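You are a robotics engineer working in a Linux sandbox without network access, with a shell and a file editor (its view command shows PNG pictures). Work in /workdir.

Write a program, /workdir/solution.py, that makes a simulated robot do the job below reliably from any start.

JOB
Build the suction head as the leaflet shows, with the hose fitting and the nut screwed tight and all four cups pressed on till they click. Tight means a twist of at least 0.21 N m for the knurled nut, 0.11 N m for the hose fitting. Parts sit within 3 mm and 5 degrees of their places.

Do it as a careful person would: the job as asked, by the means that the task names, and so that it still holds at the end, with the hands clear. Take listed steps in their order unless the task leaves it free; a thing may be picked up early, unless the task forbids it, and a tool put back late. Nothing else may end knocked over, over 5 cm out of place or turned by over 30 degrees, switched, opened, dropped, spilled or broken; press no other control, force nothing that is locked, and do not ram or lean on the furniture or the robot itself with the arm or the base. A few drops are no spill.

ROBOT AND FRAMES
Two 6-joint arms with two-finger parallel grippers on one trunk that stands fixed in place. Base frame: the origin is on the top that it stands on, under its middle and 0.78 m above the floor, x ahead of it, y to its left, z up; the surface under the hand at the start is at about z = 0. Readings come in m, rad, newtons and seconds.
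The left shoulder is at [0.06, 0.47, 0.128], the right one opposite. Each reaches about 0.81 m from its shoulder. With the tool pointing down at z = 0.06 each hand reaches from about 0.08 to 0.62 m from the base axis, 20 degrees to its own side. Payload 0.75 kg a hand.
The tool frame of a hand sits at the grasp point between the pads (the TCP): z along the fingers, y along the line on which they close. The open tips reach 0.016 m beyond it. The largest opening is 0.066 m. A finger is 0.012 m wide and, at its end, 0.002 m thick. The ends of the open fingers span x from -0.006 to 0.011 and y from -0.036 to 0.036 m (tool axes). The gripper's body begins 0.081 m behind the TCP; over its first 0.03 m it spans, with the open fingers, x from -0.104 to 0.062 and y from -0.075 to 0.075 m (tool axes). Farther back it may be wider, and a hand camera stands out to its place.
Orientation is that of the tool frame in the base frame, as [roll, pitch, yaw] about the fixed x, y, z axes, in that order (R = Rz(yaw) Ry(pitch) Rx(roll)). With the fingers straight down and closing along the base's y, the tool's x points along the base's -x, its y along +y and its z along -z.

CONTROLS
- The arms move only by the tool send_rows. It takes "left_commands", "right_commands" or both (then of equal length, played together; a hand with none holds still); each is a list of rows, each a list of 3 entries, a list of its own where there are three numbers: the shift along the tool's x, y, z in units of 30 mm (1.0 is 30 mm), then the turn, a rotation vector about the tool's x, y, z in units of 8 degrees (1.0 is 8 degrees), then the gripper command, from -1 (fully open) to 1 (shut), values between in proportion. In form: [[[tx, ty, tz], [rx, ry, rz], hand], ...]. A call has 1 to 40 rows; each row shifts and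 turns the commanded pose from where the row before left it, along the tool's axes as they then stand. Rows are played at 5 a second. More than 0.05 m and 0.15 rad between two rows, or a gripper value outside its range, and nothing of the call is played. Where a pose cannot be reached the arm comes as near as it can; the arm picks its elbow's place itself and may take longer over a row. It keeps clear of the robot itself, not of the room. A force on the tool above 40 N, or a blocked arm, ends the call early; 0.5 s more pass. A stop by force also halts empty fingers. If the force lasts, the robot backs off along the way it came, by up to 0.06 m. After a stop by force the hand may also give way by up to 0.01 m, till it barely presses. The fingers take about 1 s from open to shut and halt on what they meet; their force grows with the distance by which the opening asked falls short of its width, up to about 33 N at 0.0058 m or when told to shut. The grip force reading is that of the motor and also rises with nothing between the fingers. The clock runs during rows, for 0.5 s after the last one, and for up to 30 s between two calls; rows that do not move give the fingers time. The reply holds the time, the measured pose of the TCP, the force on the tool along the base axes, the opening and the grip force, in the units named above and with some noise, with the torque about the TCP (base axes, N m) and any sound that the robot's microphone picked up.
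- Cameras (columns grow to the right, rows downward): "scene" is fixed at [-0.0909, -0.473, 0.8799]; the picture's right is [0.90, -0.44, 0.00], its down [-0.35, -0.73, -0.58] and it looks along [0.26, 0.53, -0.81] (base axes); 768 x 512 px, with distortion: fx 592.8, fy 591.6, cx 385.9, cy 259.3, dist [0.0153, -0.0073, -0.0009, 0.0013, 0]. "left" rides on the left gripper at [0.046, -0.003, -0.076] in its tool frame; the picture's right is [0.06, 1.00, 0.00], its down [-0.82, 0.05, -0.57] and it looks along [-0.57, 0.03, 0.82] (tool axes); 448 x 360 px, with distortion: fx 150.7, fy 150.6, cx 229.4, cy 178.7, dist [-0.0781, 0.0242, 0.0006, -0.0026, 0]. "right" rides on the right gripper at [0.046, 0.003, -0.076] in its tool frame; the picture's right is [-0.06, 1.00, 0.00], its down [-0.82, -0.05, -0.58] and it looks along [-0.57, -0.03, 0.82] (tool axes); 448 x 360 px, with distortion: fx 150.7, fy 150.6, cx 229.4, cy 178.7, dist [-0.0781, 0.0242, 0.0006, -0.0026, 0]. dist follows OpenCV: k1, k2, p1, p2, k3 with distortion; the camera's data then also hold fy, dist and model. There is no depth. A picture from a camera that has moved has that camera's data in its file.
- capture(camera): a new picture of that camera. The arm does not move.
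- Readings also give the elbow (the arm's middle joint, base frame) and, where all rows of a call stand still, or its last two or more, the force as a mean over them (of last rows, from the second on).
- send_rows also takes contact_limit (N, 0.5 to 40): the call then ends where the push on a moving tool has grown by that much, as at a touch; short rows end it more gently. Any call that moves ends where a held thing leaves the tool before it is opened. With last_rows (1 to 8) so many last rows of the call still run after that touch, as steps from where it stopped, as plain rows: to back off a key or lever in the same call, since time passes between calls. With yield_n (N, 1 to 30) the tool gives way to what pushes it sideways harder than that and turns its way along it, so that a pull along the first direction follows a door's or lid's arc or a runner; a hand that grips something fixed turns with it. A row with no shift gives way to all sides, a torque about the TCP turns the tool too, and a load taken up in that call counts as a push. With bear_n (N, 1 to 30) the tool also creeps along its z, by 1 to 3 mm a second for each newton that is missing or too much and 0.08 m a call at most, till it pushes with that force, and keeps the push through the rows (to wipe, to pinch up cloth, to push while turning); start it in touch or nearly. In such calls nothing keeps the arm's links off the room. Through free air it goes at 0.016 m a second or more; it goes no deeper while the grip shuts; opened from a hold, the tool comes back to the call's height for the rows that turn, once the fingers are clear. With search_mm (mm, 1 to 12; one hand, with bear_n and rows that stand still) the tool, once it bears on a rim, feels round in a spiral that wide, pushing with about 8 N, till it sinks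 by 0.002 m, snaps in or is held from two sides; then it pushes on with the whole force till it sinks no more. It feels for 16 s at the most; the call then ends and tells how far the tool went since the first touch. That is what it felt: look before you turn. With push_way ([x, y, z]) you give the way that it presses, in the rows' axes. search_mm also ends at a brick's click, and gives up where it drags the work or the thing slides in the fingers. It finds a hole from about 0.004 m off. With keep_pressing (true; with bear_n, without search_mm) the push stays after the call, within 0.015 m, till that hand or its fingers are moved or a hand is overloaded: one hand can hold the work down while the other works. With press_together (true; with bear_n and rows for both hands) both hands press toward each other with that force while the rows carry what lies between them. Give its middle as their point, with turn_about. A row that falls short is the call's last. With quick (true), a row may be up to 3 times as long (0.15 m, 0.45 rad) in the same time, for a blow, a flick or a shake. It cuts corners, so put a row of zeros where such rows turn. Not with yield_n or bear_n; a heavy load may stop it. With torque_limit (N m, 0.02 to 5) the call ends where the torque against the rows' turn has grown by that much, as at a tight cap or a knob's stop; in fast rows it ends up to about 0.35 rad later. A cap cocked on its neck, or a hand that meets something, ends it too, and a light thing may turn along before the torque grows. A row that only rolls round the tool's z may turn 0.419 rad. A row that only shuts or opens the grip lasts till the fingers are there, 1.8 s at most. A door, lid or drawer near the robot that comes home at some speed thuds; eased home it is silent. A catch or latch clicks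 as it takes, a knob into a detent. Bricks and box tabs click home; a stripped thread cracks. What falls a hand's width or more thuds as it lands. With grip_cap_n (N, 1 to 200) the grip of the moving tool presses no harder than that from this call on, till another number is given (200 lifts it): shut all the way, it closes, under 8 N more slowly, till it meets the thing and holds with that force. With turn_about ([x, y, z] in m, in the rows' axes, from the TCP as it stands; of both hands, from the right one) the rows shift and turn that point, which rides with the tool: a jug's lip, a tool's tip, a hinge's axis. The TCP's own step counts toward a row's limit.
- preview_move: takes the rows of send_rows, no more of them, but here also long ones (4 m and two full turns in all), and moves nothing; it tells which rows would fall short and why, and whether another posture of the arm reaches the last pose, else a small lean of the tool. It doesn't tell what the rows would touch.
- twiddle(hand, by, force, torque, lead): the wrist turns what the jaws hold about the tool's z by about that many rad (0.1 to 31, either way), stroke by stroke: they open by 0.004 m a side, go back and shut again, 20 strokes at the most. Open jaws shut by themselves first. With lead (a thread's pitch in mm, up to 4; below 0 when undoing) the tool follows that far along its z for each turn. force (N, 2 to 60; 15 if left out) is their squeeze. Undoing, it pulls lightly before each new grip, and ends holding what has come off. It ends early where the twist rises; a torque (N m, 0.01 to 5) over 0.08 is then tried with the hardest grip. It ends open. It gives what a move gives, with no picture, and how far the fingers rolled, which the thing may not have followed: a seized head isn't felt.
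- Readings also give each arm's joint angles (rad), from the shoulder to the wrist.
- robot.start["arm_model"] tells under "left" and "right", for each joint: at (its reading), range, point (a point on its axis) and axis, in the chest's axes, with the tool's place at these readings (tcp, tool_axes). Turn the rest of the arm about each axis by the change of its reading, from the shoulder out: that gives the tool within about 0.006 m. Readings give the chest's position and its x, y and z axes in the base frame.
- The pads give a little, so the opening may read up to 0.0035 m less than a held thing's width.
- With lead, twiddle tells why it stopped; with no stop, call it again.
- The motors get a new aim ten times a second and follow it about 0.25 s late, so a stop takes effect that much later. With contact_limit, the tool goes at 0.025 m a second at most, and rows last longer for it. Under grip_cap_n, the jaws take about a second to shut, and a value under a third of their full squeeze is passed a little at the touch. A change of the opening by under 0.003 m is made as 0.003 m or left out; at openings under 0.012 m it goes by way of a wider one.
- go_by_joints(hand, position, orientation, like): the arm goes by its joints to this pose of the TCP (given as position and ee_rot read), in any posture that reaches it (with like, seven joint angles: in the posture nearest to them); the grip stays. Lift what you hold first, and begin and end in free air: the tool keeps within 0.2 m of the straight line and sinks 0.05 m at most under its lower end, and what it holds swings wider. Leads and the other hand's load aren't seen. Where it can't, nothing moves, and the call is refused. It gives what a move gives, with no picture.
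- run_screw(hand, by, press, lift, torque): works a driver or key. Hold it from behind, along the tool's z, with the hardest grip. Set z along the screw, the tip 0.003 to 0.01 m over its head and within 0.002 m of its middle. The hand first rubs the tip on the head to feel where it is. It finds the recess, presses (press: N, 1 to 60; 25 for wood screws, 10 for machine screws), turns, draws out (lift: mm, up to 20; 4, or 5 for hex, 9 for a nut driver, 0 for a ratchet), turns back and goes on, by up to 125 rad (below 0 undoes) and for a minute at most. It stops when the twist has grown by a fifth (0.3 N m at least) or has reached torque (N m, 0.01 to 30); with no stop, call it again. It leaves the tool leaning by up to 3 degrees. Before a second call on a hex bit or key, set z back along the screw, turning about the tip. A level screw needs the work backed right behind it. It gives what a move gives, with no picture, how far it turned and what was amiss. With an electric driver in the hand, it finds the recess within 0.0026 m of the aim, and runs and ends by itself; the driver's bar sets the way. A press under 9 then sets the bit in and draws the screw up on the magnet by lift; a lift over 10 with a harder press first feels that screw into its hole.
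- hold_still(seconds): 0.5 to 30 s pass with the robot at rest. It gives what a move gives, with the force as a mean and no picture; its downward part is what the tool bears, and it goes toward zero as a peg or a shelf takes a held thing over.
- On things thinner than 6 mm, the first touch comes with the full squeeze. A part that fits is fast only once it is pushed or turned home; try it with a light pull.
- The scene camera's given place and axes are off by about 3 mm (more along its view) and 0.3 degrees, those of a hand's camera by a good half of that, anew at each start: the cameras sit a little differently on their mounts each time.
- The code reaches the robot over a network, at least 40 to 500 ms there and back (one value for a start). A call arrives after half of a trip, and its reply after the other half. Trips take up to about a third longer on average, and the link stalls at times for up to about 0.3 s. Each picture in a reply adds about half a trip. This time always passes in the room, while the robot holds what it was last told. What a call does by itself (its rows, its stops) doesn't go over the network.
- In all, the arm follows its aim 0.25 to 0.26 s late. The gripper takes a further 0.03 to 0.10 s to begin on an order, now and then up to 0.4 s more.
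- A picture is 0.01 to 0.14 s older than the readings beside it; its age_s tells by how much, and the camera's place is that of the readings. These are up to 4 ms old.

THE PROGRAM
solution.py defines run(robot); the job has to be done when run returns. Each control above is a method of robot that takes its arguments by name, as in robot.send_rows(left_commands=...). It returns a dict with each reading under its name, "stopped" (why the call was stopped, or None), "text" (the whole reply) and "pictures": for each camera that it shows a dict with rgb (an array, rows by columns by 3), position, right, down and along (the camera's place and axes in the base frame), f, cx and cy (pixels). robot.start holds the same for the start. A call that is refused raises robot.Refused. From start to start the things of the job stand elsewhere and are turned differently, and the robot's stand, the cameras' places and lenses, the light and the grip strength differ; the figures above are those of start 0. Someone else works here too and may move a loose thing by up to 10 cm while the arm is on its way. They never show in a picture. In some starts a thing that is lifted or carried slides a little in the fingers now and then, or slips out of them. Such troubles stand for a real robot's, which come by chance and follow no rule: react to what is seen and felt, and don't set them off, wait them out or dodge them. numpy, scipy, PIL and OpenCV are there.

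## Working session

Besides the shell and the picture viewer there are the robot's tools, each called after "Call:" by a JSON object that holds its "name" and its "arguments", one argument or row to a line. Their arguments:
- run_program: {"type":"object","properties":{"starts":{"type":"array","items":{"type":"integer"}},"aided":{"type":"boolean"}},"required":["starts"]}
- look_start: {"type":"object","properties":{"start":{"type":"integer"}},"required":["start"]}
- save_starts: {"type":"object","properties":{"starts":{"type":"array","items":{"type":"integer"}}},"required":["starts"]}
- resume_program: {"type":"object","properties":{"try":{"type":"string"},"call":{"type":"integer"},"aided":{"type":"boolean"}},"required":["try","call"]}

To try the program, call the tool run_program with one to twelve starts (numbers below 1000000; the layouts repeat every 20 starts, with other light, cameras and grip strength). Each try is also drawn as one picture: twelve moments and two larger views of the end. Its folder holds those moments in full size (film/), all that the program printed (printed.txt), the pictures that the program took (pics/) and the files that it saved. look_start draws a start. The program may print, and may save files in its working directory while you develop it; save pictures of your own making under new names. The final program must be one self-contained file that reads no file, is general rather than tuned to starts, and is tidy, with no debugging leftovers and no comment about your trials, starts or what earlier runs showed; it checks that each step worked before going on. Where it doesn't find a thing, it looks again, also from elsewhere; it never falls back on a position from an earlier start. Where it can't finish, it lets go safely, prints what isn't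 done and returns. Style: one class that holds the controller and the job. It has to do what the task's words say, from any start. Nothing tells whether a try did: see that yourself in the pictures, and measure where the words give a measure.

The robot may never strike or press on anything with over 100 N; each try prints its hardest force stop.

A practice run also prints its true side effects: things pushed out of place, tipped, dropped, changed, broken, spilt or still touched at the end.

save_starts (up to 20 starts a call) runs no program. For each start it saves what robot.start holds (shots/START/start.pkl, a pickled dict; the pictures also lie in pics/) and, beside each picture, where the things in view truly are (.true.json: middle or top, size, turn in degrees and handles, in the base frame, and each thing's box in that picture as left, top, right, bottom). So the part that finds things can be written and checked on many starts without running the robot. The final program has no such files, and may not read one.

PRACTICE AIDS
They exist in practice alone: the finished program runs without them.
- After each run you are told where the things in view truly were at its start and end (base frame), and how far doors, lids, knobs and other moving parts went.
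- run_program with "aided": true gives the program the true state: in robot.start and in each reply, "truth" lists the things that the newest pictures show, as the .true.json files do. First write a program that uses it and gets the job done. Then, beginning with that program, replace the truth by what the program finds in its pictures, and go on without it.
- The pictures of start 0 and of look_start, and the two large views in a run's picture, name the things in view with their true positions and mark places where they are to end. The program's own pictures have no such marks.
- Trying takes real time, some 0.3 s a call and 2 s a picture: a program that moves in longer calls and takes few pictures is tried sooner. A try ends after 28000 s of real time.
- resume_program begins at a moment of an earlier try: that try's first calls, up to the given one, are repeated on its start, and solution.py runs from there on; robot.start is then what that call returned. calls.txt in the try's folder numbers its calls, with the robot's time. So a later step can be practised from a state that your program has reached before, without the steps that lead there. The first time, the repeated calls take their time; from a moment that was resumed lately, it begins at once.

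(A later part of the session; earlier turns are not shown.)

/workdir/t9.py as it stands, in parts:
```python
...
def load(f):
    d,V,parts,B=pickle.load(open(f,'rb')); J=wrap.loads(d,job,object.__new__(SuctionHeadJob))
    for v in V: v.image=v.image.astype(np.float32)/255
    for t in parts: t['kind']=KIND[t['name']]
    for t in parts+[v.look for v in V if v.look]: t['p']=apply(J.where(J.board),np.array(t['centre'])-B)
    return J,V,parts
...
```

```bash
cd /workdir && sed -n 335,379p src/a_head.py; sed -n 1,36p src/b_core.py; cat src/c_find.py src/c_parts.py
```

```text
def forward(arm, q):
    """Tool pose, joint axes and points on them, for joint angles (also for many at once)."""
    R1 = turns(2, q[..., 0])
    R3 = R1 @ turns(1, q[..., 1] + q[..., 2])
    R4 = R3 @ turns(2, q[..., 3])
    R = R4 @ turns(1, q[..., 4]) @ turns(2, q[..., 5])
    elbow = arm.shoulder + (R1 @ turns(1, q[..., 1] + arm.bend))[..., 2] * arm.lengths[0]
    wrist = elbow + R3[..., 2] * arm.lengths[1]
    T = np.zeros(q.shape[:-1] + (4, 4))
    T[..., :3, :3], T[..., :3, 3], T[..., 3, 3] = R, wrist + R[..., 2] * arm.lengths[2], 1
    axes = np.stack([R1[..., 2], R1[..., 1], R1[..., 1], R3[..., 2], R4[..., 1], R[..., 2]], -2)
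    shoulder = arm.shoulder + 0 * elbow
    return T, axes, np.stack([shoulder, shoulder, elbow, wrist, wrist, wrist], -2)


def inverse(arm, T):
    """Joint angles with the elbow up and the wrist bent down; not a number where out of reach."""
    upper, fore, hand = arm.lengths
    w = T[..., :3, 3] - hand * T[..., :3, 2] - arm.shoulder
    span = np.where(norm(w) < upper + fore, norm(w), np.nan)
    q1 = np.arctan2(w[..., 1], w[..., 0])
    lean = np.arctan2(norm(w[..., :2]), w[..., 2])
    q2 = lean - np.arccos(np.clip((upper ** 2 + span ** 2 - fore ** 2) / (2 * upper * span), -1, 1)) - arm.bend
    q23 = lean + np.arccos(np.clip((fore ** 2 + span ** 2 - upper ** 2) / (2 * fore * span), -1, 1))
    R = np.swapaxes(turns(2, q1) @ turns(1, q23), -1, -2) @ T[..., :3, :3]
    return np.stack([q1, q2, q23 - q2, np.arctan2(R[..., 1, 2], R[..., 0, 2]), np.arccos(np.clip(R[..., 2, 2], -1, 1)),
                     np.arctan2(R[..., 2, 1], -R[..., 2, 0])], -1)


def gravity(arm, q):
    """Rough torques of the arm's own weight about its joints."""
    T, axes, points = forward(arm, q)
    masses = ((1, 0.8, 0.35 * points[1] + 0.65 * points[2]), (2, 0.32, 0.67 * points[2] + 0.33 * points[3]),
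              (3, 0.41, 0.17 * points[2] + 0.83 * points[3]), (5, 0.77, apply(T, np.array([-10, 0, -100]) * MM)))
    torque = np.zeros(6)
    for last, mass, centre in masses:
        lever = centre - points[:last + 1]
        torque[:last + 1] += 9.81 * mass * (axes[:last + 1, 1] * lever[:, 0] - axes[:last + 1, 0] * lever[:, 1])
    return torque


def joint_errors(arm, q):
    """The matrix that takes an arm's error terms (offsets, sag, slack) to errors of its joints."""
    torque = gravity(arm, q)
    return np.hstack([np.eye(6), np.diag(torque)[:, 1:5], np.diag(np.tanh(torque / 0.03))[:, 3:]])


# Colours, from the logarithms of red to green, of brightness and of blue to green, each beside the board's wood.
LIKENESS = dict(
    board=lambda red, light, blue: ramp(light, -0.5, -0.25) * ramp(abs(blue), 0.09, 0.04),
    block=lambda red, light, blue: ramp(light, -0.45, -0.1) * ramp(blue, 0.05, 0.15) * ramp(abs(red + 0.1), 0.4, 0.25),
    gasket=lambda red, light, blue: ramp(red, 0.25, 0.6) * ramp(blue, -0.55, -0.35),
    plate=lambda red, light, blue: ramp(red, -0.4, -0.8) * ramp(blue, 0.35, 0.55),
    stem=lambda red, light, blue: ramp(blue - 0.15 * light, -0.12, -0.6) * ramp(red + 0.2 * blue, 0.15, 0.05),
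    cup=lambda red, light, blue: ramp(red, -0.25, -0.7) * ramp(blue, 0.5, 0.35),
    nut=lambda red, light, blue: ramp(light - cv2.blur(light, (61, 61)), -0.3, -0.7) * ramp(abs(red + 0.1), 0.45, 0.3),
    fitting=lambda red, light, blue: ramp(red + 0.2 * blue + 0.05 * light, 0.1, 0.35))
WOOD, WOOD_ON_TABLE = np.float32([0.1, -0.55, -0.2]), np.float32([0.065, 0.55, -0.09])
ARM_ERRORS = np.r_[0.012, 0.015, 0.02, 0.035, 0.035, 0.035, 0.003, 0.005, 0.015, 0.015, 0.003, 0.003, 0.003]
ARM_DRIFT = spread(0.15, 0.6)
DESCENT = np.r_[0, 0, 0, -4 * MM * EZ]
SOFTNESS = np.array([0, 2.7, 1.75, 0, 0, 0]) * 1e-3
STRAIGHT_WRIST = 0.3
SURVEY = ((0.19, 0.26, 0.17, 0, 0), (0.30, 0.24, 0.17, -15, 10), (0.26, 0.06, 0.16, -35, 10), (0.19, 0.05, 0.15, -10, -5),
          (0.24, 0.17, 0.12, -90, 15))
# For each kind: the height at which it is held, its width there, the opening to reach round it, and the squeeze.
HOLDS = dict(stem=(34, 10, 28, 200), cup=(18, 28, 44, 200), nut=(11, 29, 44, 200), fitting=(15, 23, 40, 200),
             gasket=(0, 46, 60, 10), plate=(0, 44, 58, 200), block=(0, 56, 66, 200))
PAD = np.array([3, 0, 10]) * MM
AROUND = np.vstack([np.zeros(3), np.eye(3), -np.eye(3)]) * 15 * MM


def tint(image, sigma=0.6):
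    logs = np.log(blur(image, sigma) + 0.03)
    return logs - logs[..., 1:2] * np.float32([1, 0, 1])


def likeness(image, wood, kind):
    """For each pixel, from 0 to 1, how much its colour is that of a kind of thing."""
    return LIKENESS[kind](*np.moveaxis(tint(image) - wood, 2, 0)).astype(np.float32)


    # ------------------------------------------------------------ finding the large things

    def take_white(self, view):
        """Takes the colour of the board's wood, beside which all other colours are judged."""
        if self.board.lost:
            view.camera.wood = np.median(tint(view.image)[view.clear], 0) + WOOD_ON_TABLE
        else:
            xs, ys = np.meshgrid(np.linspace(-0.12, 0.12, 12), np.linspace(-0.32, 0.32, 30))
            points = apply(self.where(self.board), np.c_[xs.ravel(), ys.ravel(), np.full(xs.size, self.board_top)])
            points = points[self.visible(view, self.board, points)]
            if len(points) > 25:
                pixels = project(view.lens, apply(inv(self.where(view.camera)), points))
                view.camera.wood = np.median(tint(sample(view.image, pixels[None]), 0.1)[0], 0)
        view.wood = view.camera.wood

    def rectangles(self, view, size, height, colour, yaws):
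        """The best places (x, y, yaw) of a level rectangle, by its edges and by what it holds."""
        cell, count, middle = 4 * MM, 300, np.array([0.3, 0.0])
        axis = (np.arange(count) - count / 2) * cell
        points = np.stack([*np.meshgrid(axis + middle[0], axis + middle[1]), np.full((count, count), height)], -1)
        local = apply(inv(self.where(view.camera)), points)
        pixels = np.where(local[..., 2:] > 0, project(view.lens, local), -9)
        top = sample(blur(np.sqrt(view.image), 0.8), pixels)
        known = sample(view.clear.astype(np.float32), pixels)
        inner = (sample(colour, pixels) - 0.35) * known
        known = cv2.erode(known, np.ones((3, 3)))
        long, wide = np.round(np.array(size) / cell / 2).astype(int)
        found = []
        for yaw in yaws:
            M = cv2.getRotationMatrix2D((count / 2, count / 2), yaw / DEG, 1)
            colours, holds, valid = (cv2.warpAffine(a, M, (count, count)) for a in (top, inner, known))
            gx, gy = (cv2.transform(cv2.Sobel(colours, -1, a, 1 - a) ** 2, np.ones((1, 3))) for a in (1, 0))
            ends = cv2.blur(cv2.dilate(valid * gx / (gx + 3 * gy + 0.04), np.ones((1, 2))), (2, 2 * wide))
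            sides = cv2.blur(cv2.dilate(valid * gy / (gy + 3 * gx + 0.04), np.ones((2, 1))), (2 * long, 2))
            score = (np.roll(ends, long, 1) + np.roll(ends, -long, 1)) / 6 + cv2.blur(holds, (2 * long, 2 * wide))
            score += (np.roll(sides, wide, 0) + np.roll(sides, -wide, 0)) / 3
            _, best, _, at = cv2.minMaxLoc(score)
            found.append((best, *(middle + (cv2.invertAffineTransform(M) @ [*at, 1] - count / 2) * cell), yaw))
        places = []
        for _, x, y, yaw in sorted(found, reverse=True):
            if all(norm(np.array([x - a, y - b])) > 0.02 or abs(np.sin(yaw - c)) > 0.12 for a, b, c in places):
                places.append((x, y, yaw))
        return places[:3]

    def hole_contrast(self, view, thing):
        """How much more the picture changes at the thing's holes than beside them."""
        holes = np.array([(x, 0, 0) for x in BORES + (PORT,)]) * MM
        spots = np.vstack([ring(0, 0, 0, r, 8)[:, :3] for r in (2, 4.5)])
        T, back = self.where(thing), inv(self.where(view.camera))
        grey = [sample(view.image, project(view.lens, apply(back @ T, holes[:, None] + spots + side * 14 * MM * EY))).mean(2)
                for side in (-1, 0, 1)]
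        plain = (grey[0] + grey[2]).mean(1, keepdims=True) / 2
        contrast = np.minimum(abs(grey[1] - plain).mean(1) / (plain[:, 0] + 0.02), 0.3) / 0.3
        return (contrast * self.visible(view, thing, apply(T, holes))).mean()

    def find_slab(self, view, thing, heights, sigma):
        """Searches a picture for the board, block, gasket or plate. Gives the share of its edges that match."""
        form = dict(board=BOARD, block=BLOCK, gasket=GASKET, plate=PLATE)[thing.kind]
        size, centre = np.ptp(form, axis=1) * MM, np.array([np.mean(form[0]), 0, form[2][1]]) * MM
        self.take_white(view)
        colour = likeness(view.image, view.wood, thing.kind) * ~self.covered(view, [self.backdrop])
        yaws = np.arange(-8, 9) * DEG if thing is self.board else np.arange(0, 180, 3) * DEG
        before, best = (self.x.copy(), self.P.copy(), thing.parent, thing.base, thing.lost), None
        parent = None if thing is self.board else self.board
        for height in heights:
            for x, y, yaw in self.rectangles(view, size[:2], height, colour, yaws):
                for half_turn in (0, np.pi) if thing is self.block else (0,):
                    T = pose(rot(EZ * (yaw + half_turn)), [x, y, height]) @ pose(p=-centre)
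                    self.x, self.P = before[0].copy(), before[1].copy()
                    self.put(thing, parent, inv(self.where(parent)) @ T, sigma)
                    (count, share), = self.fit(view, [thing])
                    merit = share * np.sqrt(count / len(thing.shape.edges))
                    merit += 0.3 * self.hole_contrast(view, thing) if thing is self.block else 0
                    if best is None or merit > best[0]:
                        best = merit, (self.x, self.P, thing.parent, thing.base, False)
        self.x, self.P, thing.parent, thing.base, thing.lost = best[1] if best[0] > 0.3 else before
        return best[0]

    def covered(self, view, things):
        back = inv(self.where(view.camera))
        return silhouette(view, [apply(back @ self.where(t), piece.points) for t in things for piece in t.shape.pieces])

    # ------------------------------------------------------------ finding the small parts

    def patches(self, views, kind, point, ignore=()):
        """The surroundings of a point in those views that show it, the nearest first."""
        result = []
        for view in views:
            C = self.where(self.board) @ view.eye
            local = apply(inv(C), point)
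            pixel = project(view.lens, local)
            half = int(12 + 70 * MM * view.lens.fx / max(local[2], 0.05))
            low = np.maximum(np.round(pixel).astype(int) - half, 0)
            crop = np.s_[low[1]:low[1] + 2 * half, low[0]:low[0] + 2 * half]
            if local[2] > 0.04 and within(view.clear, pixel + [[0, 0], [-6, 0], [6, 0], [0, -6]]).any():
                image, clear = view.image[crop], view.clear[crop]
                lens = Record(**{**vars(view.lens), 'cx': view.lens.cx - low[0], 'cy': view.lens.cy - low[1]})
                others = [(t.shape, inv(self.where(t))) for t in self.things if t not in ignore]
                others = [(form, back) for form, back in others
                          if hides(form, apply(back, C[:3, 3]), apply(back, point + AROUND), 4 * MM).any()]
                result.append(Record(back=inv(C), eye=C[:3, 3], lens=lens, clear=clear, others=others, image=image,
                                     scale=view.lens.fx / norm(local), fields={},
                                     field=edge_field(image, likeness(image, view.wood, kind)) * clear[..., None]))
        return sorted(result, key=lambda patch: -patch.scale)[:5]

    @staticmethod
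    def evidence(patch, form, T, poses, sigma):
        """How many pixels of edge a patch shows where a part would have them, for poses near T; and of how many."""
        points, normals, side = outline(form, apply(inv(T), patch.eye))
        world = apply(T, points)
        pixels = project(patch.lens, apply(patch.back, world))
        seen = within(patch.clear, pixels)
        for other, back in patch.others:
            seen &= ~hides(other, apply(back, patch.eye), apply(back, world), -0.5 * MM)
        if not seen.any():
            return np.zeros(len(poses)), 0
        points, normals, side, pixels = points[seen], normals[seen], side[seen], pixels[seen]
        tangents = np.cross(unit(apply(inv(T), patch.eye) - points), normals)
        along = (project(patch.lens, apply(patch.back @ T, points + 0.1 * MM * tangents)) - pixels) * 25
        nx, ny = (unit(along)[:, ::-1] * [-1, 1]).T
        weights = norm(along)[:, None] * np.c_[nx * nx - ny * ny, 2 * nx * ny, side * nx, side * ny]
        if sigma not in patch.fields:
            patch.fields[sigma] = blur(patch.field, sigma) if sigma else patch.field
        found = sample(patch.fields[sigma], project(patch.lens, apply(patch.back @ poses, points)))
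        return np.einsum('npc,pc->n', found, weights), norm(along) @ (1 + abs(side))

    def match(self, patches, form, T, sigma, rounds, ignore=None):
        """Searches round a pose for the one that fits best; sigma is given in the part's own axes.

        Unless ignore is None the part has to rest on something. Gives the evidence, its share and the pose.
        """
        chance = np.random.default_rng(0)
        middle = (form.low + form.high) / 2
        root = sigma if sigma.ndim > 1 else np.diag(sigma)
        mean, cover, best = np.zeros(6), np.eye(6), T
        for width in rounds + (None,):
            tries = chance.multivariate_normal(mean, cover, 160) if width is not None else mean[None]
            steps = tries @ root.T
            poses = np.tile(np.eye(4), (len(tries), 1, 1))
            poses[:, :3, :3] = Rotation.from_rotvec(steps[:, :3]).as_matrix() @ T[:3, :3]
            poses[:, :3, 3] = apply(T, middle) + steps[:, 3:] - poses[:, :3, :3] @ middle
            found = [self.evidence(patch, form, best, poses, width and round(width * MM * patch.scale, 1)) for patch in patches]
            total = sum(f[1] for f in found) + 1e-9
            merit = sum(f[0] for f in found) - 0.003 * total * (tries ** 2).sum(1)
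            if ignore is not None:
                merit -= 0.015 * total * np.maximum(abs(self.clearance(poses, form.skin, ignore)) / MM - 1, 0)
            if width is None:
                return merit[0] - 0.15 * total, merit[0] / total, poses[0]
            elite = tries[np.argsort(-merit)[:16]]
            mean, cover = elite[:8].mean(0), 0.15 * cover + np.cov(elite.T) + 0.01 ** 2 * np.eye(6)
            step = root @ mean
            best = moved(T @ pose(p=middle), step) @ pose(p=-middle)

    def fit_part(self, views, kind, point, ignore, guess=None, reach=5.0):
        """The pose of a part whose colour is seen at a point, out of all ways in which it can stand or lie."""
        form = SHAPES[kind]
        patches = self.patches(views, kind, point, ignore)
        middle = (form.coloured.low + form.coloured.high) / 2
        starts = [] if guess is None else [guess]
        for tilt in form.rests:
            for yaw in range(0, 360, 30) if tilt % 180 else (0, 30) if kind == 'fitting' else (0,):
                T = pose(rot(EZ * yaw * DEG) @ rot(EY * tilt * DEG))
                starts.append(self.dropped(form, shifted(T, point - apply(T, middle)), ignore))
        tries = []
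        for T in starts:
            upright = abs(T[2, 2]) > 0.9999
            sigma = spread([0, 0, 10] if upright else 10, [reach, reach, 3])
            tries.append((self.match(patches[:3], form, T, sigma, (3, 2), ignore), upright))
        results = []
        for (_, _, T), upright in sorted(tries, key=lambda t: -t[0][0] * (1 + t[1]))[:4]:
            if upright:
                T, sigma = self.dropped(form, T, ignore), spread([0, 0, 10], [2, 2, 0])
            else:
                sigma = spread(7, 3)
            merit, share, T = self.match(patches, form, T, sigma, (2, 1.5, 1, 0, 0, 0), ignore)
            results.append((merit * (1.12 if upright else 1), share, T))
        return max(results, key=lambda result: result[0])

    def dropped(self, form, T, ignore):
        """A pose raised or lowered till the part rests on what is under it."""
        poses = np.array([shifted(T, EZ * (z - apply(T, form.skin)[:, 2].min())) for z in np.arange(0, 0.08, MM)])
        points = form.skin * [0.3, 0.3, 1] if abs(T[2, 2]) > 0.9999 else form.skin
        return poses[np.argmax(self.clearance(poses, points, ignore) > -0.3 * MM)]

    def spots(self, views, kind, known):
        """Places where the views agree on the colour of a kind of part, apart from the known things."""
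        axes = np.arange(0.0, 0.62, 4 * MM), np.arange(-0.56, 0.56, 4 * MM)
        heights = (0.012, 0.022, 0.034, 0.05)
        grid = np.stack(np.meshgrid(*axes, heights), -1).reshape(len(axes[1]), -1, 3)
        found, count = 0, 1.0
        for view in views:
            back = inv(self.where(self.board) @ view.eye)
            local = apply(back, grid)
            pixels = np.where(local[..., 2:] > 0.03, project(view.lens, local), -9)
            hulls = [apply(back @ self.where(t), p.points) for t in known for p in t.shape.pieces]
            valid = (view.clear & ~silhouette(view, hulls, 2)).astype(np.float32)
            colour = likeness(view.image, view.wood, kind) * valid
            found += sample(blur(cv2.dilate(colour, np.ones((3, 3))), 1), pixels)
            count += sample(valid, pixels)
        volume = blur((found / count).reshape(len(axes[1]), len(axes[0]), -1), 0.8 if kind == 'fitting' else 1.5)
        volume -= 2 * blur(volume, 8) * (kind == 'nut')
        best = volume.max(2)
        rows, columns = np.nonzero((best == cv2.dilate(best, np.ones((9, 9)))) & (best > 0.04))
        order = np.argsort(-best[rows, columns])
        cells, result = np.stack(np.meshgrid(*axes), -1), []
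        for r, c in zip(rows[order][:12], columns[order][:12]):
            level = volume[r, c].argmax()
            labels = cv2.connectedComponents((volume[..., level] > 0.4 * best[r, c]).view(np.uint8))[1]
            blob = (labels == labels[r, c]) & (norm(cells - cells[r, c]) < 1.1 * SHAPES[kind].high[2])
            result.append((np.r_[np.average(cells[blob], 0, best[blob]), heights[level]], best[r, c]))
        return result
```

```bash
cd /workdir && cat src/d_move.py src/e_look.py src/f_plan.py
```

```text
    # ------------------------------------------------------------ moving

    def reading_for(self, arm, T):
        """The pose that the arm reads when its tool truly is at T."""
        goal = T
        for _ in range(3):
            q = inverse(arm, goal)
            if np.isnan(q).any():
                raise RuntimeError(f'a pose is out of reach of the {arm.name} arm')
            goal = moved(goal, step_to(T, self.true_tool(arm, q, goal)))
        return goal

    @staticmethod
    def command_for(arm, q):
        """The pose to command for the soft arm to come to rest at joint angles."""
        return forward(arm, q - SOFTNESS * gravity(arm, q))[0]

    def sync(self, arm):
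        """Sets the commanded pose to where the arm is, after a call that left it unknown."""
        T = self.command_for(arm, arm.q)
        self.read(self.robot.go_by_joints(
            hand=arm.name, position=T[:3, 3].tolist(), orientation=Rotation.from_matrix(T[:3, :3]).as_euler('xyz').tolist(),
            like=np.insert(arm.q * arm.signs, 2, 0).tolist()))
        arm.command, arm.synced = T, True

    def rebase(self, arm):
        arm.command, arm.synced, arm.offset = arm.base, False, np.zeros(6)

    def send(self, arm, commands, **options):
        """Plays commanded poses as rows. Gives the last reply."""
        rows = []
        for goal in commands:
            step = step_to(goal, arm.command)
            parts = 1 + int(max(norm(step[:3]) / 0.145, norm(step[3:]) / 0.048))
            for _ in range(parts):
                R = arm.command[:3, :3]
                rows.append([(step[3:] @ R / parts / 0.03).tolist(), (step[:3] @ R / parts / (8 * DEG)).tolist(),
                             float(np.clip(1 - 2 * arm.asked / OPEN, -1, 1))])
                arm.command = moved(arm.command, step / parts)
        for first in range(0, len(rows), 40):
            reply = self.read(self.robot.send_rows(**{arm.name + '_commands': rows[first:first + 40]}, **options))
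            reply['cut'] = bool(reply['stopped']) or any('out of reach' in key for key in reply)
            if reply['cut'] or 'bear_n' in options:
                self.rebase(arm)
                break
        return reply

    def nudge(self, arm, step, rows=5, **options):
        """Turns and shifts the commanded pose evenly, along the base's axes."""
        start = arm.command
        return self.send(arm, [moved(start, step * min(k / rows, 1)) for k in range(1, rows + 2)], **options)

    def glide(self, arm, T, rows=5, **options):
        """Moves the tool straight to a true pose."""
        q = inverse(arm, self.reading_for(arm, T))
        return self.nudge(arm, step_to(moved(self.command_for(arm, q), arm.offset), arm.command), rows, **options)

    def approach(self, arm, goal, heights):
        """Comes down to heights (mm) over the pose that goal() gives; each stage makes up for the last one's error."""
        for height in heights:
            T = shifted(goal(), self.up * height * MM)
            if self.glide(arm, T)['cut']:
                raise RuntimeError(f'the {arm.name} hand met something')
            error = step_to(T, self.where(arm))
            arm.offset = np.clip(arm.offset + 0.6 * error, -spread(2, 12), spread(2, 12))
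        return error

    def straight(self, arm, start, goal, pace):
        """Joint angles along the straight line between two read poses, pace metres apart."""
        step = step_to(goal, start)
        count = 1 + int(max(norm(step[3:]) / pace, norm(step[:3]) / 0.1))
        path = inverse(arm, np.array([moved(start, step * k / count) for k in range(1, count + 1)]))
        if np.isnan(path).any():
            raise RuntimeError(f'a path is out of reach of the {arm.name} arm')
        return list(path)

    def clearance(self, poses, points, ignore=(), radii=0.0):
        """For each pose, how far the points that ride on it stay from the table and from all things."""
        world = apply(poses, points)
        result = (world[..., 2] - radii).min(-1) if self.board not in ignore else np.ones(len(poses))
        for thing in self.things:
            if thing not in ignore and (thing.parent is None or thing.parent.kind != 'arm'):
                T = self.where(thing)
                near = distance(thing.shape, apply(inv(T), poses[:, :3, 3]), 0) < norm(points).max() + 0.06
                if near.any():
                    gaps = distance(thing.shape, apply(inv(T), world[near]), 0.02 + np.max(radii)) - radii
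                    result[near] = np.minimum(result[near], gaps.min(-1))
        return result

    def hand_clearance(self, poses, gap, ignore=()):
        points = hand_points(gap)
        wrist = np.outer([-165, -200], EZ) * MM
        radii = np.r_[np.where(points[:, 2] < -0.08, 3 * MM, 0), 0.04, 0.04]
        return self.clearance(poses, np.vstack([points, wrist]), ignore, radii)

    def comfort(self, arm, poses):
        """Joint angles of poses, and how far inside the arm's range they are, in radians."""
        q = inverse(arm, poses)
        margins = np.concatenate([q - arm.limits[:, 0], arm.limits[:, 1] - q, q[..., 4:5] - STRAIGHT_WRIST,
                                  q[..., 2:3] - arm.bend - 0.3], -1)
        return q, np.nan_to_num(margins.min(-1), nan=-1)

    def travel(self, arm, T):
        """Moves through free air to a true pose, by the joints, over and around what is in the way."""
        if not arm.synced:
            self.sync(arm)
        start, goal = arm.base, self.reading_for(arm, T)
        best = None
        for height, inward in ((0, 0), (0.08, 0), (0.12, 0), (0.16, 0.04), (0.2, 0.1), (0.24, 0.18)):
            ends = [shifted(E, EZ * max(0, height - E[2, 3]) + inward * unit((arm.shoulder - E[:3, 3]) * [1, 0.5, 0]))
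                    for E in (start, goal)]
            try:
                path = [arm.q] + self.straight(arm, start, ends[0], 0.025)
                down = [inverse(arm, ends[1])] + self.straight(arm, ends[1], goal, 0.02)
            except RuntimeError:
                continue
            fine = np.linspace(path[-1], down[0], 200)
            poses = forward(arm, fine)[0]
            turn = norm(np.diff(poses[:, :3, :3], axis=0).reshape(-1, 9)) / np.sqrt(2)
            rows = np.r_[0, np.cumsum(np.maximum(norm(np.diff(poses[:, :3, 3], axis=0)) / 0.04, turn / 0.13))]
            middle = fine[np.searchsorted(rows, np.linspace(0, rows[-1], int(rows[-1]) + 2)[1:-1])]
            path = np.array(path + list(middle) + down)
            path = path[np.r_[abs(np.diff(path, axis=0)).max(1) > 1e-6, True]]
            dense = np.vstack([np.linspace(a, b, 3, endpoint=False) for a, b in zip(path, path[1:])] + [path[-1:]])
            poses = forward(arm, dense)[0] @ inv(arm.base) @ self.where(arm)
            room = self.hand_clearance(poses, max(arm.gap, arm.asked))
            if arm.held is not None:
                load = apply(self.between(arm, arm.held), arm.held.shape.skin)
                room = np.minimum(room, self.clearance(poses, load))
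            from_ends = np.minimum(*(norm(poses[:, :3, 3] - E[:3, 3]) for E in (poses[0], poses[-1])))
            merit = (room - np.minimum(0.018, min(room[0], room[-1]) - 0.003 + 0.3 * from_ends)).min()
            if best is None or merit > best[0]:
                best = merit, path
            if merit >= 0:
                break
        if best is None or best[0] < -0.01:
            raise RuntimeError(f'no free way for the {arm.name} arm')
        arm.offset = DESCENT
        if self.send(arm, [self.command_for(arm, q) for q in [*best[1][1:], best[1][-1]]])['cut']:
            raise RuntimeError(f'the {arm.name} arm was stopped on its way')

    def park(self, arm):
        side = np.sign(arm.shoulder[1])
        self.travel(arm, pose(rot(-side * 0.3 * EZ) @ DOWN, arm.shoulder + [0.2, 0, 0.11]))

    def set_jaws(self, arm, gap, **options):
        """Opens or shuts the fingers while the arm stands still. Gives the opening that they reach."""
        arm.asked = gap
        self.send(arm, [arm.command] * 2, **options)
        return arm.gap

    # ------------------------------------------------------------ looking

    def observe(self, camera, view=None):
        """Takes a picture and fits the large things to it. Those that it doesn't show in their places are lost."""
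        view = view or self.snap(camera)
        arm = camera.parent
        if arm is not None and arm.held is None and camera.checks < 3:
            before = self.x.copy(), self.P
            (_, share), = self.fit(Record(**{**vars(view), 'clear': view.free, 'maps': {}}), [arm.fingers])
            if share > 0.7:
                camera.checks += 1
            else:
                self.x, self.P = before
        things = [thing for thing in self.slabs if not thing.lost]
        view.scores = {}
        while things:
            before = self.x.copy(), self.P
            scores = self.fit(view, things)
            view.scores.update({thing.kind: score for thing, score in zip(things, scores)})
            misfit = [(0.55 - share) * min(count, 60) for count, share in scores]
            if max(misfit) <= 0:
                break
            self.x, self.P = before
            things.pop(np.argmax(misfit))
        view.eye = self.between(self.board, camera)
        self.take_white(view)
        view.maps = {}
        return view

    def viewpoint(self, arm, point, side=0.0, ignore=()):
        """The best tool pose for a close look at a point, and its merit; side sets the camera off to one side."""
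        yaw, tilt, span = (a.ravel() for a in np.meshgrid(np.arange(-180, 180, 15) * DEG, np.arange(-10, 41, 10) * DEG,
                                                           [0.125, 0.15, 0.18, 0.23]))
        poses = np.tile(np.eye(4), (len(yaw), 1, 1))
        poses[:, :3, :3] = turns(2, yaw) @ DOWN @ turns(1, -tilt)
        lens = arm.camera.base[:3, 3]
        poses[:, :3, 3] = point - np.einsum('nij,nj->ni', poses[:, :3, :3], lens + span[:, None] * unit(np.array([-0.1, side, 1])))
        q, comfort = self.comfort(arm, poses)
        merit = np.minimum(comfort, 0.25) - 4 * span - 0.3 * abs(tilt) - 0.15 * abs(q - arm.q).max(1)
        for k in np.argsort(-np.where(comfort > 0.1, merit, -9))[:150]:
            if comfort[k] > 0.1 and self.hand_clearance(poses[k:k + 1], OPEN)[0] > 0.015:
                return poses[k], merit[k]
        return None, -9

    def survey(self, arms):
        """Pictures of the whole work area from the scene camera and from the given hands."""
        for arm in self.arms:
            self.park(arm)
        views = [self.overview()]
        for arm in arms:
            side = np.sign(arm.shoulder[1])
            for x, y, z, yaw, tilt in SURVEY:
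                middle = 0 if self.board.lost else self.where(self.board)[1, 3]
                self.travel(arm, pose(rot(EZ * side * yaw * DEG) @ DOWN @ rot(-EY * tilt * DEG), [x, side * y + middle, z]))
                views.append(self.observe(arm.camera))
            self.park(arm)
        return views

    def overview(self):
        """A picture from the scene camera, in which the large things that are lost are searched for."""
        view = self.snap(self.scene)
        for thing, heights, sigma in ((self.board, [6], spread([0.05, 0.05, 1], [6, 6, 0.1])),
                                      (self.gasket, [17], spread([0.1, 0.1, 2], [6, 6, 0.2])),
                                      (self.plate, [22], spread([0.1, 0.1, 2], [6, 6, 0.2])),
                                      (self.block, [37], spread([3, 3, 2], [6, 6, 3]))):
            if thing.lost:
                self.find_slab(view, thing, np.array(heights) * MM, sigma)
                if thing is not self.board:
                    self.loosen(thing, spread(0.3, 1.0))
        return self.observe(self.scene, view)

    def search(self, views, kind):
        """Looks in pictures for the lost parts of a kind."""
        lost = [part for part in self.parts if part.kind == kind and part.lost]
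        known = [t for t in self.things if t.kind in ('backdrop', 'trunk', 'foot') or t in self.parts and not t.lost]
        known += dict(nut=self.slabs[1:], fitting=[self.gasket]).get(kind, [])
        found = []
        for point, strength in self.spots(views, kind, known)[:len(lost) + (1 if kind in ('stem', 'cup') else 4)] if lost else ():
            merit, share, T = self.fit_part(views, kind, point, lost)
            self.note('spot', kind, point * 1000, round(strength, 2), round(merit), round(share, 2), round(angle(T[:3, 2], EZ) / DEG))
            found.append((share * strength ** 0.3, T))
        for merit, T in sorted(found, key=lambda item: -item[0]):
            taken = [part for part in self.parts if not part.lost
                     and distance(part.shape, apply(inv(self.where(part)) @ T, SHAPES[kind].skin)).min() < -2 * MM]
            if lost and merit > 0.1 and not taken:
                part = lost.pop()
                part.parent, part.base, part.lost = self.board, inv(self.where(self.board)) @ T, False

    def colour_spot(self, part):
        form = part.shape.coloured
        return apply(self.where(part), (form.low + form.high) / 2)

    def inspect(self, arm, part):
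        """Takes two close looks at a part and corrects its pose. Gives the share of its edges that match."""
        views = []
        for side in (-0.35, 0.35):
            T, _ = self.viewpoint(arm, self.colour_spot(part), side)
            if T is None:
                raise RuntimeError(f'no view of a {part.kind}')
            self.travel(arm, T)
            views.append(self.observe(arm.camera))
        _, share, T = self.fit_part(views, part.kind, self.colour_spot(part), [part], self.where(part))
        self.note('inspect', part.kind, round(share, 2), step_to(T, self.where(part)) * 1000, round(angle(T[:3, 2], EZ) / DEG))
        part.base = inv(self.where(part.parent)) @ T
        return share

    def note(self, *words):
        pass

    # ------------------------------------------------------------ planning grasps

    @staticmethod
    def grips(kind, tilts):
        """Tool poses in a round part's frame, by tilt against its axis and by turn about it."""
        tilt, spin = np.meshgrid(tilts, np.arange(0, 360, 10) * DEG, indexing='ij')
        poses = np.tile(np.eye(4), tilt.shape + (1, 1))
        poses[..., :3, :3] = turns(2, spin) @ DOWN @ turns(1, -tilt)
        poses[..., :3, 3] = HOLDS[kind][0] * MM * EZ - poses[..., :3, :3] @ (PAD if len(tilts) > 1 else PAD * EZ)
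        return poses

    def rate(self, arm, poses, gap, ignore, rise=0.04):
        """The merit of tool poses for taking or leaving a thing; below -5 where they can't be used."""
        flat = poses.reshape(-1, 4, 4)
        above = flat + rise * pose(0 * DOWN, EZ) * [[1], [1], [1], [0]]
        q, comfort = self.comfort(arm, flat)
        comfort = np.minimum(comfort, self.comfort(arm, above)[1])
        merit = np.full(len(flat), -9.0)
        good = np.flatnonzero((comfort > 0.06) & (flat[:, 2, 2] < -0.4))
        if len(good):
            good = good[self.hand_clearance(flat[good], gap, ignore) > 0.3 * MM]
        if len(good):
            room = np.min([self.hand_clearance(flat[good] + (above - flat)[good] * k, gap, ignore) for k in (0.15, 0.6)], 0)
            merit[good] = (np.minimum(room, 0.008) / 0.008 + 2 * np.minimum(comfort[good], 0.3) - 9 * (room < 1.5 * MM)
                           - 0.8 * (1 + flat[good, 2, 2]) - 0.04 * abs(q[good, 5]) - 0.05 * abs(q[good, 3]))
        return merit.reshape(poses.shape[:-2])

    def plan(self, part, goals, tilts, arms=None):
        """The best way to take a round part and to set it at one of the goals with the same grip."""
        grips, gap = self.grips(part.kind, tilts), HOLDS[part.kind][2] * MM
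        best = Record(merit=-4)
        for arm in arms or self.arms:
            take = self.rate(arm, self.where(part) @ grips, gap, [part])
            if part.kind == 'fitting':
                take -= 0.1 * (np.arange(36) % 6 != 0)
            rows = np.flatnonzero(take.max(1) > -5)
            for goal in goals if len(rows) else ():
                leave = self.rate(arm, goal @ grips[rows], gap, [part])
                merit = take[rows].max(1) + leave.max(1) - 0.5 * abs(tilts[rows])
                k = merit.argmax()
                if merit[k] > best.merit:
                    grip = grips[rows[k], take[rows[k]].argmax()]
                    best = Record(merit=merit[k], arm=arm, grip=grip, tilt=tilts[rows[k]],
                                  goal=goal @ grips[rows[k], leave[k].argmax()] @ inv(grip))
        return best if best.merit > -4 else None

    def free_spots(self, part):
        """Upright poses on the board with room round them, the nearest to the block first."""
        xs, ys = np.meshgrid(np.arange(-0.105, 0.11, 0.03), np.arange(-0.3, 0.31, 0.03))
        poses = np.array([self.where(self.board) @ pose(p=[x, y, self.board_top]) for x, y in zip(xs.ravel(), ys.ravel())])
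        room = self.clearance(poses, np.vstack([ring(0, 0, z, 35, 10)[:, :3] for z in (7, 18)] + [[0, 0, 7 * MM]]), [part])
        poses = poses[room > 5 * MM]
        chosen = []
        for T in poses[np.argsort(norm(poses[:, :3, 3] - self.where(part)[:3, 3]))]:
            if all(norm(T[:3, 3] - other[:3, 3]) > 0.05 for other in chosen):
                chosen.append(T)
        return chosen

    # ------------------------------------------------------------ taking and leaving

    def take(self, arm, thing, grip):
        _, width, opening, squeeze = HOLDS[thing.kind]
        arm.asked = opening * MM
        self.travel(arm, shifted(self.where(thing) @ grip, EZ * 0.04))
        self.observe(arm.camera)
        error = self.approach(arm, lambda: self.where(thing) @ grip, (22, 10, 3, 0))
        self.observe(arm.camera)
        self.set_jaws(arm, 0, grip_cap_n=squeeze)
        self.note('take', thing.kind, 'error', error * 1000, 'gap', arm.gap)
        if abs(arm.gap / MM + 1 - width) > 5:
            raise RuntimeError(f'the {thing.kind} is not in the fingers')
        self.hand_over(thing, arm)
        arm.held = thing
        T = thing.base
        centre = apply(T, HOLDS[thing.kind][0] * MM * EZ)
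        turn = swing(T[:3, 2], T[:3, 2] * [1, 0, 1]) if thing.slot is None else swing(T[:3, 1], T[:3, 1] * EY)
        thing.base = pose(turn, centre * [1, 0, 1]) @ shifted(T, -centre)
        self.rise(arm, 0.04)

    def rise(self, arm, height):
        self.nudge(arm, np.r_[0, 0, 0, self.up * (height + 8 * MM)], 4)

    def release(self, arm, parent):
        thing = arm.held
        self.hand_over(thing, parent)
        arm.held = None
        self.set_jaws(arm, min(arm.gap + 12 * MM, OPEN))
        self.rise(arm, 0.04)
```

```bash
cd /workdir && cat wrap.py dev.py solution.py; ls runs; ls runs/018_start3; cat runs/018_start3/log.txt | cut -c1-700 | tail -40
```

```text
"""dev wrapper: logs calls, snapshots the job state at every picture"""
import sys,os,pickle,time,io,traceback,copy,zlib
sys.path.insert(0,'/workdir')
import numpy as np
np.set_printoptions(precision=1,suppress=True,linewidth=200)
class Proxy:
    def __init__(s,robot,n0=0):
        s._r=robot; s.start=robot.start; s.Refused=robot.Refused; s.n=n0; s.f=open('log.txt','w'); s.calls=[]; s.clock=0; s.last=robot.start; s.truth=None
    def log(s,*a):
        print(f'[{s.n} {s.clock:.0f}s]',*a,file=s.f,flush=True)
    def __getattr__(s,k):
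        fn=getattr(s._r,k)
        def call(**kw):
            try: r=fn(**kw)
            except s.Refused as e: s.log('REFUSED',k,e); raise
            s.n+=1; s.clock=r.get('clock',s.clock)
            if 'clock' in r: s.last=r
            if r.get('truth'): s.truth=r['truth']
            s.calls.append((s.n,k,kw,{a:b for a,b in r.items() if a!='pictures'}))
            extra={a:b for a,b in r.items() if a not in s.start and a not in('pictures','taken','truth') and 'mean force' not in a and 'joints allow' not in a and 'allow a turn' not in a}
            if r.get('stopped') or extra: s.log('  ',k,'stopped:',r.get('stopped'),extra)
            return r
        return call
def dumps(J,job):
    b=io.BytesIO(); p=pickle.Pickler(b); ids={id(v):k for k,v in job.SHAPES.items()}; ids[id(J.robot)]='robot'
    p.persistent_id=lambda o:ids.get(id(o)); p.dump({k:v for k,v in J.__dict__.items() if k not in('views',)}); return b.getvalue()
def loads(data,job,J,robot=None):
    u=pickle.Unpickler(io.BytesIO(data)); u.persistent_load=lambda k:robot if k=='robot' else job.SHAPES[k]
    J.__dict__.update(u.load()); J.views=[]; return J
def snapshot(J,job,name):
    os.makedirs('st',exist_ok=True); open(f'st/{name}.pkl','wb').write(zlib.compress(dumps(J,job),1))
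def restore(path,job,cls=None,robot=None):
    return loads(zlib.decompress(open(path,'rb').read()),job,object.__new__(cls or job.SuctionHeadJob),robot)
def dev_class(job):
    class Dev(job.SuctionHeadJob):
        def snap(s,camera):
            snapshot(s,job,'%03d_%s'%(s.robot.n+1,camera.name)); return super().snap(camera)
        def note(s,*a): s.robot.log(*a)
    return Dev
def finish(R):
    pickle.dump((R.start,R.calls),open('calls.pkl','wb')); R.log('cpu',round(time.process_time()))
import numpy as np, cv2, pickle, json
from scipy.spatial.transform import Rotation as Rot
def load(s): return pickle.load(open(f'/workdir/shots/{s}/start.pkl','rb'))
def truth(s):
    T=[]
    for c in ('scene','left','right'):
        for t in json.load(open(f'/workdir/shots/{s}/pics/000_{c}.true.json'))['things']:
            if not any(u['name']==t['name'] and u['centre']==t['centre'] for u in T): T.append(t)
    return T
def proj(p,P):
    R=np.array([p['right'],p['down'],p['along']]); c=(np.asarray(P)-p['position'])@R.T
    x=c[...,0]/c[...,2]; y=c[...,1]/c[...,2]; k1,k2,p1,p2,k3=p['dist']; r2=x*x+y*y
    g=1+r2*(k1+r2*(k2+r2*k3))
    return np.stack([p['f']*(x*g+2*p1*x*y+p2*(r2+2*x*x))+p['cx'],p['fy']*(y*g+p1*(r2+2*y*y)+2*p2*x*y)+p['cy']],-1)
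def rect(p,o,ex,ey,ur,vr,res):
    u=np.arange(ur[0],ur[1],res); v=np.arange(vr[0],vr[1],res)
    P=np.asarray(o)+u[None,:,None]*np.asarray(ex)+v[:,None,None]*np.asarray(ey)
    m=proj(p,P).astype(np.float32)
    return cv2.remap(p['rgb'],m[...,0],m[...,1],cv2.INTER_CUBIC)
def save(f,im): cv2.imwrite(f,np.ascontiguousarray(im[...,::-1]) if im.ndim==3 else im)
def grid(ims,cols):
    h=max(i.shape[0] for i in ims); w=max(i.shape[1] for i in ims); rows=-(-len(ims)//cols)
    M=np.zeros((h*rows,w*cols,3),np.uint8)
    for k,i in enumerate(ims):
        if i.ndim==2: i=np.repeat(i[...,None],3,2)
        M[k//cols*h:k//cols*h+i.shape[0],k%cols*w:k%cols*w+i.shape[1]]=i
    return M
def big(im,s): return cv2.resize(im,None,fx=s,fy=s,interpolation=cv2.INTER_CUBIC)
import glob,os
def replay(run,job,cls=None):
    """yields (J,camera,rgb,n) at every capture of a run; J only reads"""
    from types import SimpleNamespace as NS
    start,calls=pickle.load(open(f'{run}/calls.pkl','rb'))
    J=(cls or job.SuctionHeadJob)(NS(start=start)); cams={c.name:c for c in [J.scene]+[a.camera for a in J.arms]}
    pics=[f for f in sorted(glob.glob(f'{run}/pics/*.png')) if not os.path.basename(f).startswith('000_')]; k=0
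    for n,name,kw,r in calls:
        if 'clock' in r and name!='capture': J.read(r)
        if name=='capture':
            while not pics[k].endswith(kw['camera']+'.png'): k+=1
            yield J,cams[kw['camera']],cv2.imread(pics[k])[...,::-1].copy(),n; k+=1
import sys; sys.path.insert(0,'/workdir')
import job,wrap,pickle
from job import *
def run(robot):
    R=wrap.Proxy(robot); J=wrap.restore('/workdir/runs/015_start3/st/surveyed.pkl',job,wrap.dev_class(job),R); J.up=EZ; J.read(robot.start)
    for a in J.arms: J.rebase(a)
    def show(tag,a,T=None):
        r=R.last; R.log(tag,'err',None if T is None else step_to(T,J.where(a))*1000,'F',r[a.name+'_force'],'gap',a.gap,r[a.name+'_finger_force'])
    try:
        p=J.fitting; a=J.arms[1]; J.inspect(a,p)
        pl=J.plan(p,J.free_spots(p)[:8],np.arange(-60,61,5)*DEG,[a]); R.log('plan',pl.merit,pl.tilt/DEG,pl.goal[:3,3]*1000,(J.where(p)@pl.grip)[:3,2])
        J.take(a,p,pl.grip); J.observe(a.camera)
        tool=lambda:pl.goal@inv(p.base)
        J.travel(a,shifted(tool(),EZ*.035)); J.observe(a.camera); R.log(J.approach(a,tool,(20,10,4,0))*1000); J.glide(a,shifted(tool(),-EZ*.001)); show('down',a,tool()); J.observe(a.camera); J.snap(J.scene)
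        J.release(a,J.board); J.inspect(a,p)
        port=lambda:J.where(J.block)@pose(p=np.array([PORT,0,0])*MM)
        pl=J.plan(p,[port()],np.zeros(1),[a]); R.log('plan',pl.merit,pl.tilt/DEG)
        J.take(a,p,pl.grip); G=inv(J.where(J.block))@pl.goal; tool=lambda:J.where(J.block)@G@inv(p.base)
        J.travel(a,shifted(tool(),EZ*.035)); J.observe(a.camera); R.log(J.approach(a,tool,(20,12,7))*1000); J.observe(a.camera); R.log(J.approach(a,tool,(4,2))*1000)
        for h in (-1,-4,-7,-10): J.glide(a,shifted(tool(),EZ*h*MM)); show(h,a,tool())
        J.observe(a.camera); wrap.snapshot(J,job,'inport'); R.log('INPORT')
        for k in range(4):
            r=J.read(R.twiddle(hand=a.name,by=6.28,force=30,torque=.15,lead=1.5)); show('tw',a,tool()); R.log(r['text'][:600]); J.observe(a.camera)
    finally: wrap.finish(R)
002_start12
003_start0
004_start0
005_start0
006_start0
006_start1
006_start2
006_start3
007_start0
008_start0
009_start0
010_start0
011_start0
012_start0
013_start21
014_start21
014_start22
014_start24
014_start25
014_start26
014_start28
014_start29
014_start30
014_start32
014_start33
015_start3
016_start3
016_start6
017_start3
018_start3
calls.pkl
calls.txt
film
film.png
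log.txt
pics
printed.txt
solution.py
st
[57 258s]    twiddle stopped: None {'fingers rolled': 3.159, 'strokes': 5}
[57 258s] tw err [  21.3  -16.5 2470.6    0.2    0.8    4. ] F [0.3, 2.7, 0.6] gap 0.0526 0.1
[57 258s] clock: 257.6
left_position: [0.2638, 0.4654, 0.2412]
left_ee_rot: [-3.131, 0.041, 2.852]
left_force: [-0.2, 0.9, 1.0]
left_mean force: [0.04, 0.21, -0.1]
left_ft_torque: [0.01, -0.02, -0.04]
left_finger_gap: 0.0659
left_finger_force: 0.1
left_joint angles: [0.003, -0.536, 0.0, 2.026, 0.021, 1.618, -0.286]
left_elbow: [-0.0423, 0.47, 0.416]
right_position: [0.2298, -0.1153, 0.0564]
right_ee_rot: [3.141, -0.028, 1.691]
right_force: [0.3, 2.7, 0.6]
right_mean force: [1.2, 2.24, 1.16]
right_ft_torque: [-0.23, 0.02, -0.03]
right_finger_gap: 0.0526
right_finger_force: 0.1
right_joint angles: [1.117,
[59 303s]    twiddle stopped: the arm has no room for the strokes {'fingers rolled': 2.374, 'strokes': 5}
[59 303s] tw err [  22.3  -19.  2446.5    0.4    0.2    3.9] F [1.3, 3.1, 0.5] gap 0.0209 32.6
[59 303s] clock: 302.7
left_position: [0.2638, 0.4654, 0.2412]
left_ee_rot: [-3.131, 0.041, 2.852]
left_force: [-0.6, 0.3, 0.2]
left_ft_torque: [-0.02, 0.0, -0.01]
left_finger_gap: 0.0659
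left_finger_force: 0.1
left_joint angles: [0.003, -0.536, 0.0, 2.026, 0.021, 1.618, -0.286]
left_elbow: [-0.0423, 0.47, 0.416]
right_position: [0.2295, -0.1148, 0.0564]
right_ee_rot: [3.141, -0.03, 1.714]
right_force: [1.3, 3.1, 0.5]
right_ft_torque: [0.12, -0.09, 0.0]
right_finger_gap: 0.0209
right_finger_force: 32.6
right_joint angles: [1.117, 0.237, 0.0, 1.855, 0.021, 1.025, 2.532]
right_elbow: [0.1158, -0.3549, 0.4
[60 303s] cpu 5
```

```bash
cd /workdir && cut -c1-400 runs/018_start3/log.txt | grep -v '^left\|^right\|^chest' | head -60; python3 - <<'E'
import pickle
s,calls=pickle.load(open('/workdir/runs/018_start3/calls.pkl','rb'))
for n,k,kw,r in calls:
    if k=='twiddle':
        print(n,kw); print(r['text']); print()
E
```

```text
[5 47s] inspect fitting 0.33 [ 18.7 -69.5  19.4  -0.3   0.7   1.4] 89
[5 47s] plan 1.8989771400641913 59.99999999999999 [ 184.1 -237.2    5.9] [ 0.4 -0.3 -0.9]
[13 62s] take fitting error [-2.   5.6 -1.5 -0.1  0.2 -0.3] gap 0.0234
[21 80s] [ 5.4 -1.7 -0.2  0.1  0.7 -0.2]
[22 82s] down err [ 8.   1.6 -3.9  0.   0.7 -0.2] F [-2.1, -3.0, 11.2] gap 0.0234 33.0
[30 91s] inspect fitting 0.44 [-0.   0.   8.1 -1.2  0.  -0. ] 0
[30 91s] plan 3.190950445926192 0.0
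[38 107s] take fitting error [ 5.8  3.8 -0.1  0.4  0.1  0.2] gap 0.0234
[44 117s] [-2.5  4.8  1.3 -0.2 -0.3 -0.6]
[47 121s] [ 1.9 -5.4  3.5  1.6  0.1 -0.1]
[48 123s] -1 err [-0.4  2.3 -1.4  0.1  0.3 -1.4] F [0.5, -1.2, 11.4] gap 0.0234 32.9
[49 125s] -4 err [-0.4  2.3 -1.4  0.1  0.3 -1.3] F [0.7, -1.7, 18.3] gap 0.0234 33.4
[50 126s] -7 err [-3.8  4.4 -1.4  0.   0.2 -1.1] F [-2.1, -6.2, 22.7] gap 0.0234 33.1
[51 128s] -10 err [-10.8   6.3  -3.4  -0.3  -0.7  -0.2] F [-2.4, -4.3, 24.4] gap 0.0234 33.2
[52 128s] INPORT
[53 162s]    twiddle stopped: the arm has no room for the strokes {'fingers rolled': 3.194, 'strokes': 5}
[53 162s] tw err [  18.2    1.1 2526.6   -0.     0.2    1.8] F [2.4, 5.7, 3.5] gap 0.0209 33.5
[53 162s] clock: 161.6
[55 198s]    twiddle stopped: the arm has no room for the strokes {'fingers rolled': 1.361, 'strokes': 4}
[55 198s] tw err [  23.8  -11.4 2506.9    0.1   -0.     2.3] F [-1.1, -0.6, 0.0] gap 0.0205 32.8
[55 198s] clock: 198.2
[57 258s]    twiddle stopped: None {'fingers rolled': 3.159, 'strokes': 5}
[57 258s] tw err [  21.3  -16.5 2470.6    0.2    0.8    4. ] F [0.3, 2.7, 0.6] gap 0.0526 0.1
[57 258s] clock: 257.6
[59 303s]    twiddle stopped: the arm has no room for the strokes {'fingers rolled': 2.374, 'strokes': 5}
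[59 303s] tw err [  22.3  -19.  2446.5    0.4    0.2    3.9] F [1.3, 3.1, 0.5] gap 0.0209 32.6
[59 303s] clock: 302.7
[60 303s] cpu 5
53 {'hand': 'right', 'by': 6.28, 'force': 30, 'torque': 0.15, 'lead': 1.5}
clock: 161.6
left_position: [0.2638, 0.4654, 0.2412]
left_ee_rot: [-3.131, 0.041, 2.852]
left_force: [1.1, -0.3, 0.1]
left_ft_torque: [-0.01, 0.03, -0.01]
left_finger_gap: 0.0659
left_finger_force: 0.0
left_joint angles: [0.003, -0.536, 0.0, 2.026, 0.021, 1.618, -0.286]
left_elbow: [-0.0423, 0.47, 0.416]
right_position: [0.2307, -0.1148, 0.0585]
right_ee_rot: [3.138, -0.016, 1.637]
right_force: [2.4, 5.7, 3.5]
right_ft_torque: [-0.16, 0.17, 0.04]
right_finger_gap: 0.0209
right_finger_force: 33.5
right_joint angles: [1.121, 0.241, 0.0, 1.841, 0.007, 1.044, 2.62]
right_elbow: [0.1161, -0.3529, 0.4049]
chest position: [-0.0, 0.0001, 0.1279]
chest axes: [[1.0, 0.0, 0.0], [0.0, 1.0, 0.0], [0.0, 0.0, 1.0]]
fingers rolled: 3.194
strokes: 5
stopped: the arm has no room for the strokes

55 {'hand': 'right', 'by': 6.28, 'force': 30, 'torque': 0.15, 'lead': 1.5}
clock: 198.2
left_position: [0.2638, 0.4654, 0.2412]
left_ee_rot: [-3.131, 0.041, 2.852]
left_force: [0.3, -0.4, -0.1]
left_ft_torque: [-0.03, -0.02, 0.01]
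left_finger_gap: 0.0659
left_finger_force: 0.0
left_joint angles: [0.003, -0.536, 0.0, 2.026, 0.021, 1.618, -0.286]
left_elbow: [-0.0423, 0.47, 0.416]
right_position: [0.2302, -0.1144, 0.058]
right_ee_rot: [-3.14, -0.024, 1.655]
right_force: [-1.1, -0.6, 0.0]
right_ft_torque: [0.05, -0.17, 0.05]
right_finger_gap: 0.0205
right_finger_force: 32.8
right_joint angles: [1.117, 0.239, 0.0, 1.847, 0.016, 1.035, 2.594]
right_elbow: [0.1172, -0.3538, 0.405]
chest position: [-0.0, 0.0001, 0.1279]
chest axes: [[1.0, 0.0, 0.0], [0.0, 1.0, 0.0], [0.0, 0.0, 1.0]]
fingers rolled: 1.361
strokes: 4
stopped: the arm has no room for the strokes

57 {'hand': 'right', 'by': 6.28, 'force': 30, 'torque': 0.15, 'lead': 1.5}
clock: 257.6
left_position: [0.2638, 0.4654, 0.2412]
left_ee_rot: [-3.131, 0.041, 2.852]
left_force: [-0.2, 0.9, 1.0]
left_mean force: [0.04, 0.21, -0.1]
left_ft_torque: [0.01, -0.02, -0.04]
left_finger_gap: 0.0659
left_finger_force: 0.1
left_joint angles: [0.003, -0.536, 0.0, 2.026, 0.021, 1.618, -0.286]
left_elbow: [-0.0423, 0.47, 0.416]
right_position: [0.2298, -0.1153, 0.0564]
right_ee_rot: [3.141, -0.028, 1.691]
right_force: [0.3, 2.7, 0.6]
right_mean force: [1.2, 2.24, 1.16]
right_ft_torque: [-0.23, 0.02, -0.03]
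right_finger_gap: 0.0526
right_finger_force: 0.1
right_joint angles: [1.117, 0.237, 0.0, 1.855, 0.017, 1.026, 2.557]
right_elbow: [0.1158, -0.3549, 0.4062]
chest position: [-0.0, 0.0001, 0.1279]
chest axes: [[1.0, 0.0, 0.0], [0.0, 1.0, 0.0], [0.0, 0.0, 1.0]]
fingers rolled: 3.159
strokes: 5

59 {'hand': 'right', 'by': 6.28, 'force': 30, 'torque': 0.15, 'lead': 1.5}
clock: 302.7
left_position: [0.2638, 0.4654, 0.2412]
left_ee_rot: [-3.131, 0.041, 2.852]
left_force: [-0.6, 0.3, 0.2]
left_ft_torque: [-0.02, 0.0, -0.01]
left_finger_gap: 0.0659
left_finger_force: 0.1
left_joint angles: [0.003, -0.536, 0.0, 2.026, 0.021, 1.618, -0.286]
left_elbow: [-0.0423, 0.47, 0.416]
right_position: [0.2295, -0.1148, 0.0564]
right_ee_rot: [3.141, -0.03, 1.714]
right_force: [1.3, 3.1, 0.5]
right_ft_torque: [0.12, -0.09, 0.0]
right_finger_gap: 0.0209
right_finger_force: 32.6
right_joint angles: [1.117, 0.237, 0.0, 1.855, 0.021, 1.025, 2.532]
right_elbow: [0.1158, -0.3549, 0.4062]
chest position: [-0.0, 0.0001, 0.1279]
chest axes: [[1.0, 0.0, 0.0], [0.0, 1.0, 0.0], [0.0, 0.0, 1.0]]
fingers rolled: 2.374
strokes: 5
stopped: the arm has no room for the strokes
```

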